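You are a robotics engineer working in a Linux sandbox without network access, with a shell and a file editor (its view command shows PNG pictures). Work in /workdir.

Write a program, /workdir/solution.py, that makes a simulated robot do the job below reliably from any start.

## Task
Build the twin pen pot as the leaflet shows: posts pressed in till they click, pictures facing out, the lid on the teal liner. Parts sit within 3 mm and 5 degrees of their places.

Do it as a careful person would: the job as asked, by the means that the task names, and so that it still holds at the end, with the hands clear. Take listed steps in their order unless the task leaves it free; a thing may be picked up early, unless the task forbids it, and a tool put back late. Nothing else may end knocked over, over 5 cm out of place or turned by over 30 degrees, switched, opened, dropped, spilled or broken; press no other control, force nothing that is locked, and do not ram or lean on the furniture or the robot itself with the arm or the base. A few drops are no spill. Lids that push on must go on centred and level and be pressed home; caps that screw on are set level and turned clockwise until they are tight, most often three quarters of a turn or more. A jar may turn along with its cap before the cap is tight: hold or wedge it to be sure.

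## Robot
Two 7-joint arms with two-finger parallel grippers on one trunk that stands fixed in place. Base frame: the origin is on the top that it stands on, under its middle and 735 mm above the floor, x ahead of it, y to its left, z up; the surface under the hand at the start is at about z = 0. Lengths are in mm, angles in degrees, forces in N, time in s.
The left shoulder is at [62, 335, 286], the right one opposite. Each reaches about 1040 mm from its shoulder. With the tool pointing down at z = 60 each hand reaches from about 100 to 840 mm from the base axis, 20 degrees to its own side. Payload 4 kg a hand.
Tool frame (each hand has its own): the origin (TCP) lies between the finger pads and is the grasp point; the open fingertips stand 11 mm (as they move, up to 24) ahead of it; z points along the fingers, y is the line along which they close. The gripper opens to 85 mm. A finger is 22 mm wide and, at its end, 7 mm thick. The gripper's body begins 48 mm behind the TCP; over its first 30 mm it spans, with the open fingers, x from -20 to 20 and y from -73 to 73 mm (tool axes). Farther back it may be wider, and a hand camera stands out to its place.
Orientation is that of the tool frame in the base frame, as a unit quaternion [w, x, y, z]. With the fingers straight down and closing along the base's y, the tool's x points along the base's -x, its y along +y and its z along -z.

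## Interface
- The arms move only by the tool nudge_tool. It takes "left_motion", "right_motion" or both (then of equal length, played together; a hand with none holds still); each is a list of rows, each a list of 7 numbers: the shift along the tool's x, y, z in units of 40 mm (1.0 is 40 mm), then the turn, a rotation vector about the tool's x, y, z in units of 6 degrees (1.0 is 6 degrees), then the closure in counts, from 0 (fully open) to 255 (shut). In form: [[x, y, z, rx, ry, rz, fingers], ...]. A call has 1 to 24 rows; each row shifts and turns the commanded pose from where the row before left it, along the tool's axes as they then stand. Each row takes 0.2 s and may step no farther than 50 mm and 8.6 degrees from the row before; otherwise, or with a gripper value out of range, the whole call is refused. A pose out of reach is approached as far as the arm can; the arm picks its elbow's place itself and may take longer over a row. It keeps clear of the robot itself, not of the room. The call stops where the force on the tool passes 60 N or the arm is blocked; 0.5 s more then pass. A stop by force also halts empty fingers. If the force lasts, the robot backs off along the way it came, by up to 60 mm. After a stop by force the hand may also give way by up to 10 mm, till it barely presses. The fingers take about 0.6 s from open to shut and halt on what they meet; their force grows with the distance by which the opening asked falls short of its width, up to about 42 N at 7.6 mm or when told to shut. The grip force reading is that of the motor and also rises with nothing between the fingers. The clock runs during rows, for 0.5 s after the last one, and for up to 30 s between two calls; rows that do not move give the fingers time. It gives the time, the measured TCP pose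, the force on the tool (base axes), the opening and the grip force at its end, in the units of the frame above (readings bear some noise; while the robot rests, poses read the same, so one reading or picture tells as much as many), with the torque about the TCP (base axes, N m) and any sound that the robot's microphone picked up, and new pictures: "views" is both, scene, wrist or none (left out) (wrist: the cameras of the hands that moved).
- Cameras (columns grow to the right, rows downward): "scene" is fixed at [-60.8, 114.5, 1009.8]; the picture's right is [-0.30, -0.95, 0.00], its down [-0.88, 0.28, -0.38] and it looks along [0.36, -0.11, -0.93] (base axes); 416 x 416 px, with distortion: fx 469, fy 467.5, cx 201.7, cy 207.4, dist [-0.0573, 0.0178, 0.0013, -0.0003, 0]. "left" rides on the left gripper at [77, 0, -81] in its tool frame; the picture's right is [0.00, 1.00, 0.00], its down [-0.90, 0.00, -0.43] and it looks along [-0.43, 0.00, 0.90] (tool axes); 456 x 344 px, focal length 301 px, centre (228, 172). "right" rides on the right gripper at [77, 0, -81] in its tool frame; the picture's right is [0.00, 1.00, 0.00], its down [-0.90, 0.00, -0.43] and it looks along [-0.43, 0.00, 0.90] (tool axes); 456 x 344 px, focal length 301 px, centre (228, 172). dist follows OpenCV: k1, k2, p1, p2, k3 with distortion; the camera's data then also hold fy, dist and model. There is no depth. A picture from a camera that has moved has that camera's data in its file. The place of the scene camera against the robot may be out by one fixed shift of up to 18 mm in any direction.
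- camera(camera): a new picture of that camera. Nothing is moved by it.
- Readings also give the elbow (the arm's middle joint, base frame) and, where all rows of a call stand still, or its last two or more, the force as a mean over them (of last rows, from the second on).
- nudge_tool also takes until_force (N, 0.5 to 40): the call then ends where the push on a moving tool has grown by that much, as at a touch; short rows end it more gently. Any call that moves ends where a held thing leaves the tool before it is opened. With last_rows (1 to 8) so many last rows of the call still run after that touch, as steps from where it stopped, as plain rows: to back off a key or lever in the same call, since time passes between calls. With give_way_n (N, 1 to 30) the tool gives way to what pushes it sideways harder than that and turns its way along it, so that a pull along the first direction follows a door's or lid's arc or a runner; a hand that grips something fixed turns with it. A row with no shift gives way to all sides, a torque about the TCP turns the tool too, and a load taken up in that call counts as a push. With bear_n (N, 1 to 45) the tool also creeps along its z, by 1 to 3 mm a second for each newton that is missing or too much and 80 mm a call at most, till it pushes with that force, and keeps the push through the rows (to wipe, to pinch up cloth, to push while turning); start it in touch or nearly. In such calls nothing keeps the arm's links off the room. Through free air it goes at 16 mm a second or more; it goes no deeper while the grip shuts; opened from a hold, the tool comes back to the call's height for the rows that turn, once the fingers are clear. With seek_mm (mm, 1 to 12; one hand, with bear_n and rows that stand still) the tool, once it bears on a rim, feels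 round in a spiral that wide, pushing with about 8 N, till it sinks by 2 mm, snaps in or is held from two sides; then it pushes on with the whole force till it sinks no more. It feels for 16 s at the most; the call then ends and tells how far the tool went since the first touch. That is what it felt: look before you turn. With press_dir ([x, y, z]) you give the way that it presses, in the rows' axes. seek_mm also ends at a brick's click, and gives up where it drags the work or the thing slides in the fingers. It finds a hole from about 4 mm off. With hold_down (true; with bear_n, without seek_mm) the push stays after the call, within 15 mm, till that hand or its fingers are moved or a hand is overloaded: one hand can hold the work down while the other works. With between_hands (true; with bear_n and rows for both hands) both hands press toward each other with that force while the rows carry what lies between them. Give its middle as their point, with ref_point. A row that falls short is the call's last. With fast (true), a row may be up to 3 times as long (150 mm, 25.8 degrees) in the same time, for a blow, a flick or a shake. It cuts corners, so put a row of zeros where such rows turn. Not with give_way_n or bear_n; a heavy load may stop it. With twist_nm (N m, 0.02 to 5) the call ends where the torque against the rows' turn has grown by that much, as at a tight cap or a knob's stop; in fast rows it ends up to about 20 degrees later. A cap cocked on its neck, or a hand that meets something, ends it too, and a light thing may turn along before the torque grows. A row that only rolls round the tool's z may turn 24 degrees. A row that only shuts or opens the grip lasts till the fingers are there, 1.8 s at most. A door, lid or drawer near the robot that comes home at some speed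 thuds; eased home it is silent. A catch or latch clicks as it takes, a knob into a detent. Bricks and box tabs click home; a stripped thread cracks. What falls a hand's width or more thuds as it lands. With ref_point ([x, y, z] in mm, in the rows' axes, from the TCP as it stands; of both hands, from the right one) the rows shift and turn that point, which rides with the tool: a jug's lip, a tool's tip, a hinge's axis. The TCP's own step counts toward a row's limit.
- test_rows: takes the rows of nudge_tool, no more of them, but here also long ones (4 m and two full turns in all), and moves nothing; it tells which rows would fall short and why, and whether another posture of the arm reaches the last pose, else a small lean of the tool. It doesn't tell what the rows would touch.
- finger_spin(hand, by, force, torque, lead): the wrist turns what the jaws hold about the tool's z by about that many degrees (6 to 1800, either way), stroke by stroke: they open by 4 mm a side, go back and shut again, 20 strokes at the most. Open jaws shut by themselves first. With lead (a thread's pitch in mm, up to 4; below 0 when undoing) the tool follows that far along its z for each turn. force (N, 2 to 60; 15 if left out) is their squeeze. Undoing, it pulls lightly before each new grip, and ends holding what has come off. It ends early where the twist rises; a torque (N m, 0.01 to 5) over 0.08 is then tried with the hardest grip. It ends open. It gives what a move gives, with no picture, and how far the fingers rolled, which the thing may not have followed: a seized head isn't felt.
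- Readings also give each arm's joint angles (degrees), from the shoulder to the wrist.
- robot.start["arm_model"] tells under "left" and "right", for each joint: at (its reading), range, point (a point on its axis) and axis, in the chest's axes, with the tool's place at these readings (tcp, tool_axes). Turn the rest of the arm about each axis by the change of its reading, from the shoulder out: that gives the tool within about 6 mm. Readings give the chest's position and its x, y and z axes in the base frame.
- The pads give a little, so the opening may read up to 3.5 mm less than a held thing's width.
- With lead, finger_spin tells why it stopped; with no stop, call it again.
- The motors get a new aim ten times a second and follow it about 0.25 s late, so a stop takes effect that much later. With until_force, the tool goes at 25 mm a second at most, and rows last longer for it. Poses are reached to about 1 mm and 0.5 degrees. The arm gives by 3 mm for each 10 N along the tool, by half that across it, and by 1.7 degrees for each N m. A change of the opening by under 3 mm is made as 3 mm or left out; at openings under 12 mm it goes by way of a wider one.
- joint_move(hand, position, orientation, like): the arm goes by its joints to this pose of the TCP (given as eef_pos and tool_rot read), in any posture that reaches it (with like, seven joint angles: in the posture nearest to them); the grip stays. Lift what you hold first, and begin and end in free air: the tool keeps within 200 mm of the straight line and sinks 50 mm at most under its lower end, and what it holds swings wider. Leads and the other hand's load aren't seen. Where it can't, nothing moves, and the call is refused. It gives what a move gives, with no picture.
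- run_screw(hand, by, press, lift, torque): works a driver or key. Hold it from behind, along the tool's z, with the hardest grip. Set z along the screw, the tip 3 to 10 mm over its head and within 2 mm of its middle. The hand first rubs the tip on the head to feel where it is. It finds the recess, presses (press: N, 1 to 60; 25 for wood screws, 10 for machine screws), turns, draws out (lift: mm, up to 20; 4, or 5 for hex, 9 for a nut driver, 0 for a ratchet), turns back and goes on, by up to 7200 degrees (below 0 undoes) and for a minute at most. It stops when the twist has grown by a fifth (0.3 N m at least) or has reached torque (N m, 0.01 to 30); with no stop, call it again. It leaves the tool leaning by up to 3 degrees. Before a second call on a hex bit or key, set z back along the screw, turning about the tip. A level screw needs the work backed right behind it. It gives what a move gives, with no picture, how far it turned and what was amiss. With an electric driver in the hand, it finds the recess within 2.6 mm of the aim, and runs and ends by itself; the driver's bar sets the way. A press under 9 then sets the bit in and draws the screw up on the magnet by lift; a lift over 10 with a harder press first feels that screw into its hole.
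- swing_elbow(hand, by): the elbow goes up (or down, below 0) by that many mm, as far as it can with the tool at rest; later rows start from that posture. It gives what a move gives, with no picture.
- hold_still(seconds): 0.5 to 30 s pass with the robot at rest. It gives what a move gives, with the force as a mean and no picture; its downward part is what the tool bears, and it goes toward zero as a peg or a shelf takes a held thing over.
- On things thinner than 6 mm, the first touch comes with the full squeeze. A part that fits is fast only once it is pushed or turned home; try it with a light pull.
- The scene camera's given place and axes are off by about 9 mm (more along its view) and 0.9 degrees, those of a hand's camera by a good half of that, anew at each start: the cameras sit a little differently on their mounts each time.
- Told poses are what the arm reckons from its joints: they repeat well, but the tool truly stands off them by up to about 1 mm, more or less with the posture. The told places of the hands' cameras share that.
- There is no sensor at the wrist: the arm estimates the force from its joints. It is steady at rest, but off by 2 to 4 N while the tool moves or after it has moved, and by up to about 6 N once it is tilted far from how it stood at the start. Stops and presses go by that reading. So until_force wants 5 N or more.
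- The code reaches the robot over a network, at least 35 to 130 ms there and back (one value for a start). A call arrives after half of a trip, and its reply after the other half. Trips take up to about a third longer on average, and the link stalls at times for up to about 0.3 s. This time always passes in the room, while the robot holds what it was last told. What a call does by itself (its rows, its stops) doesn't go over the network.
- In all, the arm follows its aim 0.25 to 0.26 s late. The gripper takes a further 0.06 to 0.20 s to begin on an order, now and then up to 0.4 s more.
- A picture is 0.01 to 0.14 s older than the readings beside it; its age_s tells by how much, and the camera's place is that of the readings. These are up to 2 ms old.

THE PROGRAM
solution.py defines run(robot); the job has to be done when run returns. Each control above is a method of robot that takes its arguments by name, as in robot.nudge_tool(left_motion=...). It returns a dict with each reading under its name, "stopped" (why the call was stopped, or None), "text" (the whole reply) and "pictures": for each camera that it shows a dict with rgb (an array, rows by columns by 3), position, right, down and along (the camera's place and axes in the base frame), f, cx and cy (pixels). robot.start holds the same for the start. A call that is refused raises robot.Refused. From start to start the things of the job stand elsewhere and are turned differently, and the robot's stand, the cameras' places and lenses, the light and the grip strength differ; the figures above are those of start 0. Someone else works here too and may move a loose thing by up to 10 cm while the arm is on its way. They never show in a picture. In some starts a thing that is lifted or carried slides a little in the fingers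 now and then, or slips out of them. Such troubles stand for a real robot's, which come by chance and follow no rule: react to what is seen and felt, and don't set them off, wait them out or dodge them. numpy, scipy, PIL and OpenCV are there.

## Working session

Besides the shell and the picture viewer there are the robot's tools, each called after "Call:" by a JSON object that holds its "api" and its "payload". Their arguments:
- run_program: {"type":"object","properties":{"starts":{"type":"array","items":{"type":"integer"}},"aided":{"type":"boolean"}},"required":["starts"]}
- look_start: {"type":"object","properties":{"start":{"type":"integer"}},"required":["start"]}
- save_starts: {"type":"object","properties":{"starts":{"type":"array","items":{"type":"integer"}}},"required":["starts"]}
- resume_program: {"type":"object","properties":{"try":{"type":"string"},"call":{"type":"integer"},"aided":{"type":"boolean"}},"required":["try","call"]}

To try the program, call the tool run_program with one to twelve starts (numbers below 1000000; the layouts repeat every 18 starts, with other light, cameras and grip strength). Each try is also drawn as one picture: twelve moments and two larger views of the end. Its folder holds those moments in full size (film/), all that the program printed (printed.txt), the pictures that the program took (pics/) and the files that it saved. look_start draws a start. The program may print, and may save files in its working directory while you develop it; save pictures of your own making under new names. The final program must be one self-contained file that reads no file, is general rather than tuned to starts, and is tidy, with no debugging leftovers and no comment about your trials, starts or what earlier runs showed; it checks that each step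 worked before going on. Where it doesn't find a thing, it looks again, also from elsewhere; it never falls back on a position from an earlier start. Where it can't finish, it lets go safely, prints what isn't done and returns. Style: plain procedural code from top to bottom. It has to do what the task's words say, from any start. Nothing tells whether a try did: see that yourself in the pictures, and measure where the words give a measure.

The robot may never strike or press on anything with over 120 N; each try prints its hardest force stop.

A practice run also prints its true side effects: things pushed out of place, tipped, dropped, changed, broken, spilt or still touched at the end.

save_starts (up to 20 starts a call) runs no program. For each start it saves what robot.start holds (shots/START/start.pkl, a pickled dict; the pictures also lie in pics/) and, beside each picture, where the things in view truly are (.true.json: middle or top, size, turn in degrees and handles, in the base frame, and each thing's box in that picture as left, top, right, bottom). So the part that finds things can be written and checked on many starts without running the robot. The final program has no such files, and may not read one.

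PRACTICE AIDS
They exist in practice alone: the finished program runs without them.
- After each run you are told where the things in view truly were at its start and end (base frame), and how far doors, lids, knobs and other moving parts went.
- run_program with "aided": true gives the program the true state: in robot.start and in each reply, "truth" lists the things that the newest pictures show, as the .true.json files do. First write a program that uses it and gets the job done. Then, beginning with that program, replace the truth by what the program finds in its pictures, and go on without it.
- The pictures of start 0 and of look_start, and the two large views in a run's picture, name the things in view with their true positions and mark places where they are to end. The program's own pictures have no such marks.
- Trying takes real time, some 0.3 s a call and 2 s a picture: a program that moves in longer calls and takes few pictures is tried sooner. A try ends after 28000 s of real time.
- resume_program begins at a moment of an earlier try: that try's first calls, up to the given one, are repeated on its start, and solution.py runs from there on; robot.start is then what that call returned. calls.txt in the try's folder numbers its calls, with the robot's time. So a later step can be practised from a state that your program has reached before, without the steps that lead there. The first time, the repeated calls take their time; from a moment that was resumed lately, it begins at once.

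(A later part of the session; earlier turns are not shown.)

```bash
cd /workdir && cat src/c_*.py src/d_*.py
```

```text
# ---------------------------------------------------------------- seeing

def view_of(reply, hand):
    picture = reply["pictures"][hand]
    told = at(*picture["position"])
    told[:3, :3] = np.array([picture["right"], picture["down"], picture["along"]]).T
    return dict(hand=hand, told=told, tool=tool_pose(reply, hand), image=picture["rgb"].astype(np.float32),
                f=picture["f"], centre=np.array([picture["cx"], picture["cy"]]),
                fingers=finger_solids(reply[hand + "_gripper_width"]))


def camera_of(job, view):
    return view["told"] @ job["mount"][view["hand"]]


def project(view, camera, points):
    local = (points - camera[:3, 3]) @ camera[:3, :3]
    return local[..., :2] / np.maximum(local[..., 2:], 1) * view["f"] + view["centre"]


def sample(image, pixels, how=cv2.INTER_LINEAR):
    return cv2.remap(image, pixels.astype(np.float32), None, how, borderMode=cv2.BORDER_REPLICATE)


def in_picture(view, pixels):
    return ((pixels > 3) & (pixels < np.array(view["image"].shape[1::-1]) - 4)).all(-1)


def hidden(eye, points, pose, solids):
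    """Which points lie behind one of the boxes, seen from the eye."""
    back = inv(pose)
    eye = apply(back, eye)
    rays = (apply(back, points) - eye)[:, None] + 1e-9
    a, b = (solids[:, 0] + 0.02 - eye) / rays, (solids[:, 1] - 0.02 - eye) / rays
    enter, leave = np.minimum(a, b).max(-1), np.maximum(a, b).min(-1)
    return ((enter < leave) & (enter < 1) & (leave > 0)).any(1)


def visible(job, view, part, pose, others):
    """The indices of a part's edge points that a view shows."""
    camera = camera_of(job, view)
    points = apply(pose, part["points"])
    keep = np.flatnonzero(in_picture(view, project(view, camera, points)))
    screens = [(pose, part["solids"]), (view["tool"], view["fingers"])]
    for where, solids in screens + [(p, other["solids"]) for other, p in others]:
        keep = keep[~hidden(camera[:3, 3], points[keep], where, solids)]
    return keep


def colour_mask(view, colour, gain=1):
    image = cv2.GaussianBlur(view["image"], (0, 0), 0.8) + 4
    light = image.mean(2)
    red, green, blue = np.log(image).transpose(2, 0, 1)
    measures = red - green, blue - green, gain * light / np.median(light)
    return np.all([(m > low) & (m < high) for m, (low, high) in zip(measures, COLOURS[colour])], 0).astype(np.float32)


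def edge_field(image):
    """Cosine and sine of twice the direction across the edge at each pixel, fading where there is none."""
    smooth = cv2.GaussianBlur(np.log(image + 25), (0, 0), 0.7)
    du, dv = cv2.Sobel(smooth, cv2.CV_32F, 1, 0) / 8, cv2.Sobel(smooth, cv2.CV_32F, 0, 1) / 8
    uu, vv, uv = (du * du).sum(2), (dv * dv).sum(2), (du * dv).sum(2)
    return np.dstack([uu - vv, 2 * uv]) / (uu + vv + 0.06 ** 2)[..., None]


def free_of_fingers(job, view):
    camera = camera_of(job, view)
    mask = np.ones(view["image"].shape[:2], np.float32)
    for solid in view["fingers"]:
        corners = project(view, camera, apply(view["tool"], list(itertools.product(*solid.T))))
        cv2.fillConvexPoly(mask, cv2.convexHull(corners.astype(np.int32)), 0)
    return cv2.erode(mask, np.ones((5, 5)))


def plan_view(job, views, colour, grid):
    """Edges and colour of several views, laid over each other on a level grid."""
    total, weight = 0, 1e-3
    for view in views:
        camera = camera_of(job, view)
        pixels = project(view, camera, grid)
        trust = (sample(free_of_fingers(job, view), pixels) * in_picture(view, pixels)
                 * (300 / norm(grid - camera[:3, 3], axis=2)) ** 3)
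        layers = np.dstack([edge_field(sample(view["image"], pixels)), sample(colour_mask(view, colour), pixels)])
        total, weight = total + layers * trust[..., None], weight + trust
    return (total / weight[..., None]).astype(np.float32)


def search(job, views, part, lying, area, count=1):
    """The best places in an area for a part that lies so over the base's origin, as (score, pose)."""
    points, ways = apply(lying, part["points"]), part["ways"] @ lying[:3, :3].T
    level = points[:, 2].max()
    top = points[:, 2] > level - 0.1
    spots = (points[top, 0] + 1j * points[top, 1])
    across = -(ways[top, 0] + 1j * ways[top, 1]) ** 2 * part["weights"][top] / part["weights"][top].sum()
    faces = np.array([x + 1j * y for low, high in np.sort(apply(lying, part["solids"]), axis=1)
                      if abs(high[2] - level) < 0.1
                      for x in np.arange(low[0] + 1, high[0], 2) for y in np.arange(low[1] + 1, high[1], 2)])
    cell = 2.0 if abs(spots).max() > 60 else 1.0
    radius = int(abs(spots).max() / cell) + 2
    margin = radius * cell
    xs, ys = (np.arange(low - margin, high + margin, cell) for low, high in np.transpose(area))
    layers = plan_view(job, views, part["colour"], np.dstack(np.meshgrid(xs, ys, [level])))
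    best, best_yaw = np.zeros((2, len(ys), len(xs)))
    repeat = part["repeat"] if abs(lying[2, 2]) > 0.99 else 360
    for yaw in np.linspace(0, repeat, int(repeat * radius / 90), endpoint=False):
        spin = np.exp(1j * np.radians(yaw))
        marks = [(spots, (across * spin ** 2).real), (spots, (across * spin ** 2).imag), (faces, 1 / len(faces))]
        answers = []
        for layer, (where, value) in enumerate(marks):
            cells = np.round(where * spin / cell) + radius * (1 + 1j)
            stencil = np.zeros((2 * radius + 1, 2 * radius + 1), np.float32)
            np.add.at(stencil, (cells.imag.astype(int), cells.real.astype(int)), value)
            answers.append(cv2.filter2D(layers[..., layer], -1, stencil, borderType=cv2.BORDER_CONSTANT))
        score = (answers[0] + answers[1]) * np.minimum(answers[2] / 0.7, 1)
        best_yaw[score > best] = yaw
        best = np.maximum(best, score)
    best[:radius] = best[-radius:] = best[:, :radius] = best[:, -radius:] = 0
    found = []
    for _ in range(count):
        row, column = np.unravel_index(best.argmax(), best.shape)
        found.append((best[row, column], at(xs[column], ys[row], 0, best_yaw[row, column]) @ lying))
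        cv2.circle(best, (int(column), int(row)), int(max(radius * 1.3, 22)), 0, -1)
    return found


def match_edges(job, view, part, pose, others, reach):
    """Looks across each visible edge of a part for the picture's edge, within reach (pixels)."""
    camera = camera_of(job, view)
    keep = visible(job, view, part, pose, others)
    points = part["points"][keep]
    pixels = project(view, camera, apply(pose, points))
    along = project(view, camera, apply(pose, points + 0.1 * part["ways"][keep])) - pixels
    along /= norm(along, axis=1, keepdims=True) + 1e-12
    across = along[:, ::-1] * [1, -1]
    match = dict(view=view, points=points, pixels=pixels, across=across, weights=part["weights"][keep],
                 found=np.zeros(len(keep), bool))
    if not len(keep):
        return match
    a, b = cKDTree(pixels).query_pairs(4, output_type="ndarray").T
    gap = abs(((pixels[a] - pixels[b]) * across[a]).sum(1))
    merged = (abs((along[a] * along[b]).sum(1)) > 0.95) & (gap > 0.05) & (gap < 2)
    match["weights"][np.r_[a[merged], b[merged]]] *= 0.05
    steps = np.arange(-reach - 1, reach + 1.1, 0.5)
    scan = pixels[:, None] + steps[:, None] * across[:, None]
    profile = sum(sample(view["image"], scan + s * along[:, None], cv2.INTER_CUBIC) for s in (-1, 0, 1)) / 3
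    slope = norm(profile[:, 2:] - profile[:, :-2], axis=2)
    before, here, after = slope[:, :-2], slope[:, 1:-1], slope[:, 2:]
    peaks = here * ((here >= before) & (here > after) & (here > 6)) * np.exp(-(steps[2:-2] / reach) ** 2)
    pick = np.arange(len(keep)), peaks.argmax(1)
    bend = np.minimum(before[pick] - 2 * here[pick] + after[pick], -1e-3)
    match["found"] = peaks[pick] > 0
    offset = (steps[2:-2][pick[1]] + 0.25 * (before[pick] - after[pick]) / bend) * match["found"]
    match["pixels"] = pixels + offset[:, None] * across
    return match


def misfit(match, camera, pose):
    """How far, in pixels, each edge point lies from the edge that was found for it."""
    pixels = project(match["view"], camera, apply(pose, match["points"]))
    return ((pixels - match["pixels"]) * match["across"]).sum(1)


def penalty(match, camera, pose):
    """Least-squares terms for the misfit, in which stray matches count for little."""
    error = misfit(match, camera, pose) / 0.4
    return np.sign(error) * np.sqrt(np.log1p(error ** 2) * match["weights"]) * match["found"]


def agreement(job, matches, pose):
    """The share of a part's visible edges that the pictures confirm."""
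    good = sum(m["weights"][m["found"] & (abs(misfit(m, camera_of(job, m["view"]), pose)) < 0.9)].sum()
               for m in matches)
    return good / (sum(m["weights"].sum() for m in matches) + 1)


def confirmed(job, view, part, pose, others):
    return agreement(job, [match_edges(job, view, part, pose, others, 1.5)], pose)


def refine(job, views, part, guess, slack, others=(), reaches=(4, 2.5, 1.5), pivot=None):
    """Fits a part's edges to the views. slack: the likely shifts and turns at the pivot. Gives pose, agreement."""
    pivot = guess if pivot is None else pivot
    arm = inv(pivot) @ guess
    change = np.zeros(6)

    def moved(x):
        return pivot @ pose_of(x[:3], x[3:]) @ arm

    def terms(x):
        pose = moved(x)
        return np.concatenate([x / slack] + [penalty(m, camera_of(job, m["view"]), pose) for m in matches])

    for reach in reaches:
        matches = [match_edges(job, view, part, moved(change), others, reach) for view in views]
        change = least_squares(terms, change, max_nfev=25, xtol=1e-4).x
    return moved(change), agreement(job, matches, moved(change))


def cross_edges(part, grasp):
    """The part with only the edges that lie across the fingers: they show how far it has slid."""
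    keep = abs(part["ways"] @ grasp[2, :3]) < 0.7
    return dict(part, **{key: part[key][keep] for key in ("points", "ways", "weights")})


def grasp_seen(job, views, load, others=()):
    """The pose of the held part in the tool's frame. The first view is that of the hand which holds it."""
    part, grasp, tool = load["part"], load["grasp"], views[0]["tool"]
    slack = [0.4 + 2 * load["doubt"], 0.3, 0.7, 0.3, 0.1 + load["doubt"], 1]
    overlap = finger_reach(load["width"]) - levels_of(part, grasp)[0]
    slides = range(2 * round((overlap - load["depth"]) / 2) - 4, int(overlap) + 1, 2)
    fits = []
    for shift, slide in itertools.product((-2, 0, 2) if load["doubt"] else (0,), slides):
        guess = tool @ at(shift, 0, slide) @ grasp
        pose = refine(job, views, part, guess, slack, others, (3, 2, 1.5), tool @ at(z=PAD))[0]
        merit = sum(confirmed(job, view, edges, pose, others)
                    for view in views for edges in (part, cross_edges(part, grasp)))
        fits.append((merit + 0.1 * (slide == 0) + 0.05 * (shift == 0), inv(tool) @ pose))
    return best_of(fits)
```

```bash
cd /workdir && cat src/e_*.py src/f_*.py
```

```text
# ---------------------------------------------------------------- finding the things

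WORK_AREA = np.array([(130, -440), (530, 440)])
STANDING = [3, 3, 0.4, 0.1, 0.1, 3]


def around(pose, reach):
    return pose[:2, 3] + [[-reach], [reach]]


def wide_views(job, hand, shift=0):
    """Pictures of a hand's half of the table."""
    side, middle = SIDE[hand], WORK_AREA[:, 0].mean() + shift
    park(job, other_hand(hand))
    goals = [aimed_at(job, hand, (middle + x, side * y, 0), 410, side * yaw, 14)
             for x, y, yaw in ((20, 260, 115), (-10, 150, 60), (0, -40, 80))]
    return [look(job, hand, over_top(job, hand, goal)) for goal in goals]


def fit_mount(job, hand, matches):
    """The camera's mount and the plinth's pose that explain the plinth's edges in all views."""
    def unpack(x):
        return pose_of(x[:3], x[3:6]), job["plinth"] @ at(*x[6:])

    def errors(x):
        mount, plinth = unpack(x)
        return np.concatenate([x[:6] / [8, 8, 8, 1, 1, 1]] + [misfit(m, m["view"]["told"] @ mount, plinth)[m["found"]]
                                                              for m in matches])

    start = np.r_[job["mount"][hand][:3, 3], turn_of(job["mount"][hand]), np.zeros(4)]
    job["mount"][hand], job["plinth"] = unpack(least_squares(errors, start, loss="soft_l1", f_scale=0.3).x)


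def calibrate(job, hand, views):
    """Finds how a hand's camera sits, from these and closer views of the plinth. Tells whether they agree."""
    plinth, matches = KIT["plinth"], []
    for yaw, distance, lean in ((45, 215, -10), (100, 300, 20), (170, 215, -12), (235, 230, 18)):
        goal = aimed_at(job, hand, job["plinth"][:3, 3], distance, SIDE[hand] * yaw, lean)
        view = look(job, hand, over_top(job, hand, raised(goal, job["skyline"] + 47)))
        guesses = [search(job, [view], plinth, at(z=job["plinth"][2, 3] + rise), around(job["plinth"], 40))[0]
                   for rise in (-16, -8, 0, 8, 16)]
        pose, share = refine(job, [view], plinth, best_of(guesses), [5, 5, 10, 1, 1, 3])
        if share < 0.45:
            return False
        matches.append(match_edges(job, view, plinth, pose, (), 1.5))
    views = views + [match["view"] for match in matches]
    for _ in range(2):
        fit_mount(job, hand, matches)
        fits = [refine(job, [view], plinth, job["plinth"], [5, 5, 2, 0.5, 0.5, 2], (), (6, 3, 1.5)) for view in views]
        matches = [match_edges(job, view, plinth, pose, (), 1.5)
                   for view, (pose, share) in zip(views, fits) if share > 0.7]
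    fit_mount(job, hand, matches)
    return min(confirmed(job, view, plinth, job["plinth"], ()) for view in views[-4:]) > 0.6


def spot_plinth(job, views):
    """Finds the plinth roughly, in single views of a camera that needn't be calibrated yet."""
    fits = [refine(job, [view], KIT["plinth"], guess, [5, 5, 15, 1, 1, 3]) for view in views for level in (24, 44)
            for score, guess in search(job, [view], KIT["plinth"], at(z=level), WORK_AREA, 2) if score > 0.2]
    pose, share = max(fits, key=lambda fit: fit[1], default=(at(), 0))
    job["plinth"] = at(*pose[:3, 3], (turn_of(pose)[2] + 90) % 180 - 90)
    return share > 0.72


def get_bearings(job):
    """Finds the plinth and calibrates both cameras on it. Gives the wide views taken on the way."""
    all_views = []
    for hand in ("right", "left"):
        for shift in (0, 40, -40, 0):
            views = wide_views(job, hand, shift)
            if spot_plinth(job, views) and calibrate(job, hand, views):
                break
        else:
            raise RuntimeError("the plinth can't be found")
        all_views += views
    job["mat"] = job["plinth"][2, 3] - KIT["plinth"]["rest"]
    return all_views


def take_stock(job, views, kinds):
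    """Notes where the parts of these kinds stand that are still to be used."""
    for kind in kinds:
        part = KIT[kind]
        wanted = [k for k, _ in STEPS[len(job["built"]):]].count(kind)
        found = search(job, views, part, at(z=job["mat"] + part["rest"]), WORK_AREA, wanted + 2)
        job["loose"][kind] = [pose for score, pose in found if score > 0.31 and not on_plinth(job, pose)][:wanted]


def rack_of(poses, low, high, margin, slot):
    """The board that some parts of a kind stand in, as shape and pose."""
    spots = apply(inv(poses[0]), [pose[:3, 3] for pose in poses])[:, :2]
    board = box(*(spots.min(0) + spots.max(0)) / 2, low, high, *(np.ptp(spots, axis=0) + margin))
    return blocks([board], [edge for spot in spots for edge in rim(*spot, high, *slot)]), poses[0]


def note_stands(job):
    """Notes the racks and rails under the parts as they are laid out."""
    racks = [("post", -13, 0, (36, 36), (11, 11)), ("pink panel", 0, 12, (76, 36), (56, 5)),
             ("picture panel", 0, 12, (76, 36), (56, 5))]
    rails = blocks([box(0, y, -12, 0, 36, 8) for y in (-64, 64)])
    job["stands"] = ([rack_of(job["loose"][kind], *sizes) for kind, *sizes in racks if job["loose"][kind]]
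                     + [(rails, pose) for pose in job["loose"]["top frame"]])


def on_plinth(job, pose):
    return (abs(apply(inv(job["plinth"]), pose[:3, 3])[:2]) < PLINTH["bounds"][1, :2]).all()


def pot_shape(job, kinds):
    """The pot as built so far, with the edges of its parts of these kinds."""
    parts = [("plinth", at())] + job["built"]
    shown = [(KIT[kind], place) for kind, place in parts if kind in kinds]
    solids = np.vstack([np.sort(apply(place, KIT[kind]["solids"]), axis=1) for kind, place in parts])
    return dict(points=np.vstack([apply(place, part["points"]) for part, place in shown]),
                ways=np.vstack([part["ways"] @ place[:3, :3].T for part, place in shown]),
                weights=np.concatenate([part["weights"] for part, _ in shown]),
                solids=solids, bounds=bounds_of(solids))


def loose_things(job):
    return [(KIT[kind], pose) for kind, poses in job["loose"].items() for pose in poses]


def built_things(job):
    return [(KIT[kind], job["plinth"] @ place) for kind, place in [("plinth", at())] + job["built"]]


def note_skyline(job):
    job["skyline"] = max(levels_of(*thing)[1] for thing in loose_things(job) + built_things(job))


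def all_things(job):
    return loose_things(job) + [(pot_shape(job, KIT), job["plinth"])] + job["stands"]


def gap_between(a, b):
    """How far two things, each a shape and a pose, are from touching."""
    gaps = [50]
    for (edges, here), (body, there) in ((a, b), (b, a)):
        points = apply(inv(there) @ here, edges["points"])
        near = points[np.maximum(body["bounds"][0] - points, points - body["bounds"][1]).max(1) < 12][:, None]
        if len(near):
            gaps.append(np.maximum(body["solids"][:, 0] - near, near - body["solids"][:, 1]).max(2).min())
    return min(gaps)


def clearance(tool, opening, things):
    return min(gap_between((hand_shape(opening), tool), thing) for thing in things)


def pot_seen(job, views, guess, held=(), rise=0.1):
    """Fits the pot, standing on the mat, to the views. Once it has its frame, which has play, that alone counts."""
    pot = pot_shape(job, ["top frame"] if "top frame" in dict(job["built"]) else ["plinth", "post"])
    sink, screens, fits = job["mat"] + KIT["plinth"]["rest"] - guess[2, 3], loose_things(job) + list(held), []
    for x, y in sorted(itertools.product(range(-8, 9, 4), repeat=2), key=norm):
        fits.append(refine(job, views, pot, at(x, y, sink) @ guess, [2, 2, rise, 0.001, 0.001, 1.5], screens))
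        if fits[-1][1] > 0.75:
            break
    return max(fits, key=lambda fit: fit[1])


def track_pot(job, views, held=(), guess=None):
    """Updates the plinth's pose. Tells whether the views show the pot near the guess, or near where it was."""
    pose, share = pot_seen(job, views, job["plinth"] if guess is None else guess, held)
    if share > 0.58:
        job["plinth"] = pose
    return share > 0.58


def views_around(job, hand, spot, distance):
    """Pictures of a spot from all the sides that a hand can look from."""
    park(job, other_hand(hand))
    job["closure"][hand] = 0
    goals = []
    for yaw in range(distance, distance + 360, 72):
        choice = [raised(aimed_at(job, hand, spot, distance, yaw, lean), job["skyline"] + 80) for lean in (-8, 5, 20)]
        goals += [goal for goal in choice if ease_of(job, hand, goal) > 0.3][:1]
    now = stance_of(job, hand, job["aim"][hand])[6]
    goals.sort(key=lambda goal: stance_of(job, hand, goal)[6], reverse=bool(now > 180 - 40 * SIDE[hand]))
    return [look(job, hand, over_top(job, hand, goal)) for goal in goals or [job["aim"][hand]]]


def find_pot(job, views):
    """Looks for the pot where it was, and then far around. Tells whether the views show it."""
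    was = job["plinth"]
    return track_pot(job, views) or any(
        track_pot(job, views, guess=guess if apart(guess, was)[1] < 90 else guess @ at(yaw=180))
        for _, guess in search(job, views, KIT["plinth"], at(z=was[2, 3]), around(was, 130), 2))


def free_spot(job):
    """The place on the mat that is farthest from all the things around it."""
    taken = np.vstack([apply(pose, part["points"])[:, :2] for part, pose in all_things(job)])
    spots = np.array(list(itertools.product(*np.linspace(taken.min(0) + 70, taken.max(0) - 70, 40).T)))
    room = cKDTree(taken).query(spots)[0] - norm(spots - WORK_AREA.mean(0), axis=1) / 10
    return at(*spots[room.argmax()], job["mat"])



# ---------------------------------------------------------------- finding a part that lies anyhow

def direction_bins(along):
    return np.round(np.arctan2(along[..., 1], along[..., 0]) * (12 / np.pi)).astype(int) % 12


def cells_of(view, pixels):
    """The rows and columns of the nearest pixels within the picture."""
    cells = np.clip(pixels[..., ::-1] + 0.5, 0, np.array(view["image"].shape[:2]) - 1).astype(int)
    return cells[..., 0], cells[..., 1]


def clues_of(job, view, colour):
    """Where a view has a colour and, for twelve directions, how far it is to an unexplained edge of it."""
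    camera, things = camera_of(job, view), all_things(job)
    mask = cv2.morphologyEx(colour_mask(view, colour, 2), cv2.MORPH_OPEN, np.ones((3, 3)))
    mask *= free_of_fingers(job, view)
    smooth = cv2.GaussianBlur(np.log(view["image"] + 25), (0, 0), 0.8)
    edges = cv2.Canny(((smooth - 3.2) * 100).astype(np.uint8), 20, 45, L2gradient=True)
    edges = edges * cv2.dilate(mask, np.ones((5, 5)))
    field = edge_field(view["image"])
    angle = np.arctan2(-field[..., 1], -field[..., 0])
    known = np.zeros((12, *edges.shape), np.uint8)
    for part, pose in things:
        keep = visible(job, view, part, pose, things)
        pixels = project(view, camera, apply(pose, part["points"][keep]))
        along = project(view, camera, apply(pose, (part["points"] + part["ways"])[keep])) - pixels
        known[(direction_bins(along), *cells_of(view, pixels))] = 1
    distances = []
    for k in range(12):
        explained = cv2.dilate(known[np.arange(k - 1, k + 2) % 12].max(0), np.ones((5, 5)))
        strange = (edges > 0) & (np.cos(angle - k * np.pi / 6) > 0.8) & (explained == 0)
        distances.append(cv2.distanceTransform((~strange).astype(np.uint8), cv2.DIST_L2, 3))
    return dict(view, camera=camera, mask=mask, distances=np.array(distances))


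def likeness(clues, part, places, turns, blur):
    """How well a part, with its middle at each of these places, fits the clues. Mere clutter counts for little."""
    facing = [np.flatnonzero(~hidden(eye, part["points"], at(), part["solids"]))
              for eye in itertools.product((-300, 300), repeat=3)]
    facing = np.array([shown[np.linspace(0, len(shown) - 1, 48).astype(int)] for shown in facing])
    spots, axes = part["points"] - part["middle"], turns.as_matrix().transpose(0, 2, 1)
    body = 0.87 * spots[::len(spots) // 16] @ axes + places[:, None]
    shares = []
    for clue in clues:
        camera = clue["camera"]
        shown = facing[(turns.inv().apply(camera[:3, 3] - places) > 0) @ [4, 2, 1]]
        points = spots[shown] @ axes + places[:, None]
        pixels = project(clue, camera, points)
        along = project(clue, camera, points + part["ways"][shown] @ axes) - pixels
        near = 1 / (1 + (clue["distances"] / blur) ** 2)
        outline = (near - near.mean(0))[(direction_bins(along), *cells_of(clue, pixels))] * in_picture(clue, pixels)
        colour = clue["mask"][cells_of(clue, project(clue, camera, body))]
        shares.append(outline.mean(1).clip(0) * (1 + colour.mean(1)) / 2)
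    return np.mean(np.sqrt(shares), 0)


def stray_guesses(job, clues, part, area):
    """A few rough poses for a part in an area, bred from many random ones, as (likeness, pose)."""
    random, count = np.random.default_rng(0), 40000
    size = norm(part["bounds"][1] - part["middle"])
    places = random.uniform(*np.c_[area, (job["mat"] - 8, job["skyline"] + 45)], (8 * count, 3))
    odds = 1
    for clue in clues:
        busy = cv2.GaussianBlur(clue["mask"] * (clue["distances"].min(0) < 0.7 * size), (0, 0), 0.2 * size)
        odds = odds * busy[cells_of(clue, project(clue, clue["camera"], places))].clip(0.03, 0.5)
    places = random.choice(places, count, p=odds / odds.sum())
    square = np.c_[random.integers(4, size=(count, 2)) * 90, random.uniform(0, 360, count)]
    askew = random.normal(0, [[0, 0, 0], [30, 30, 0]] * (count // 2))
    turns = Rotation.from_euler("zxz", square + askew, degrees=True)
    for blur in (7, 6, 5, 4, 3, 2.5, 2, 1.5, 1.2):
        scores = likeness(clues, part, places, turns, blur)
        order = np.argsort(-scores)
        leaders = order[np.sort(np.unique(np.round(places[order] / (4 + blur)), axis=0, return_index=True)[1])]
        guesses = [(scores[k], pose_of(places[k], turns[k].as_rotvec(degrees=True)) @ at(*-part["middle"]))
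                   for k in leaders[:4]]
        brood = np.repeat(leaders[:int(8 * blur ** 2)], 24)
        spread = 0.7 * blur * np.resize(np.linspace(0, 1, 24) ** 0.5, (len(brood), 1))
        noise = random.normal(0, spread, (len(brood), 6))
        places, turns = places[brood] + noise[:, :3], Rotation.from_rotvec(noise[:, 3:] * 1.6 / size) * turns[brood]
    return guesses


def turned(part, pose, turn):
    """The pose of a part turned about its middle."""
    return pose @ pose_of(part["middle"], turn) @ at(*-part["middle"])


def find_stray(job, views, part, area, hunches):
    """The likeliest pose of a part that isn't among the known things, and how sure that is, from 0 to 1."""
    things, fits = all_things(job), [(0, at(), 0)]
    known = np.array([apply(pose, thing["middle"]) for thing, pose in loose_things(job) + built_things(job)])
    clues = [clues_of(job, view, part["colour"]) for view in views]
    for score, rough in stray_guesses(job, clues, part, area) + hunches:
        for guess in (rough, turned(part, rough, (0, 180, 0))):
            middle = guess @ at(*part["middle"])
            pose, share = refine(job, views, part, guess, [3, 3, 3, 5, 5, 5], things, pivot=middle)
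            gap = min(levels_of(part, pose)[0] - job["mat"], *[gap_between((part, pose), thing) for thing in things])
            if norm(known - apply(pose, part["middle"]), axis=1).min() > 6:
                sure = min(share, 2 * score)
                fits.append((sure + 0.04 * pose[2, 2] + 0.02 * min(gap + 1, 0), pose, sure))
    return max(fits, key=lambda fit: fit[0])[1:]


def find_seated(job, views, part, place):
    """The pose at which a part is best seen in its seat, at any depth, and how sure that is."""
    things, edges = all_things(job), cross_edges(part, at())
    fits = [refine(job, views, edges, job["plinth"] @ place @ at(z=z), [0.4, 0.4, 2, 0.4, 0.4, 0.4], things, (3, 1.5))
            for z in np.arange(0, part["travel"], 3)]
    pose = max(fits, key=lambda fit: fit[1])[0]
    return pose, np.mean([confirmed(job, view, edges, pose, things) for view in views])


def blue_sky(job, view, pose):
    """Above 0 if a view shows the picture upright on a panel's +y face, below 0 if it shows otherwise."""
    camera = camera_of(job, view)
    spots = [[(x, 2, z) for x in range(-14, 15, 2)] for z in (54, 15, 66)]
    colours = sample(view["image"], project(view, camera, apply(pose, spots))) + 4
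    sky, field, margin = np.median(np.log(colours[..., 2] / colours[..., 0]), axis=1)
    sight_line = apply(inv(pose), camera[:3, 3])
    return min(sky - field - 0.3, sky - margin - 0.05) * max(sight_line[1] / norm(sight_line) - 0.1, 0)


def picture_forward(job, views, pose):
    """The pose of a picture panel that has its picture upright on its +y face."""
    poses = [turned(PANEL, pose, turn) for turn in ((0, 0, 0), (0, 0, 180), (0, 180, 0), (180, 0, 0))]
    return max(poses, key=lambda pose: sum(blue_sky(job, view, pose) for view in views))


def knob_forward(job, views, pose):
    """The pose of the lid, with its knob up if the views show the knob and else with it down."""
    down, up = sorted((pose, turned(LID, pose, (0, 180, 0))), key=lambda either: either[2, 2])
    knob = apply(up, (0, 0, 14))
    shown = [colour_mask(view, "wood")[cells_of(view, project(view, camera_of(job, view), knob))] for view in views]
    return up if np.mean(shown) > 0.4 else down


def settled(job, views, kind, pose):
    """A part's fitted pose, turned the right way round and made level where it nearly is."""
    if kind == "picture panel":
        pose = picture_forward(job, views, pose)
    elif kind == "lid":
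        pose = knob_forward(job, views, pose)
    middle = KIT[kind]["middle"]
    return at(*apply(pose, middle), turn_of(pose)[2]) @ at(*-middle) if tilt_of(pose) < 2 else pose


def locate(job, kind, place):
    """Looks for a missing part, first where it was lost and then all over, and notes it as the next to take."""
    part = KIT[kind]
    for spot in [job["spot"]] + [(x, y) for y in (0, -260, 260) for x in (380, 230)]:
        target, hunches = at(*np.clip(spot[:2], *WORK_AREA), job["mat"]), []
        for distance, reach, least in ((380, 220, 0.5), (260, 30, 0.78)):
            views = views_around(job, "left" if target[1, 3] > 0 else "right", target[:3, 3], distance)
            if apart(target, job["plinth"])[0] < 150:
                find_pot(job, views)
            pose, sure = find_seated(job, views, part, place)
            if sure < 0.8:
                hunches += [(sure, turned(part, pose, (a, b, 0))) for a, b in ((8, 0), (0, 8), (-8, 0), (0, -8))]
                pose, sure = find_stray(job, views, part, np.minimum(around(target, reach), WORK_AREA[1]), hunches)
            target, hunches = pose @ at(*part["middle"]), [(1, pose)]
            if sure < least:
                break
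        else:
            job["loose"][kind].insert(0, settled(job, views, kind, pose))
            note_skyline(job)
            return
    raise RuntimeError(f"the {kind} can't be found")
```

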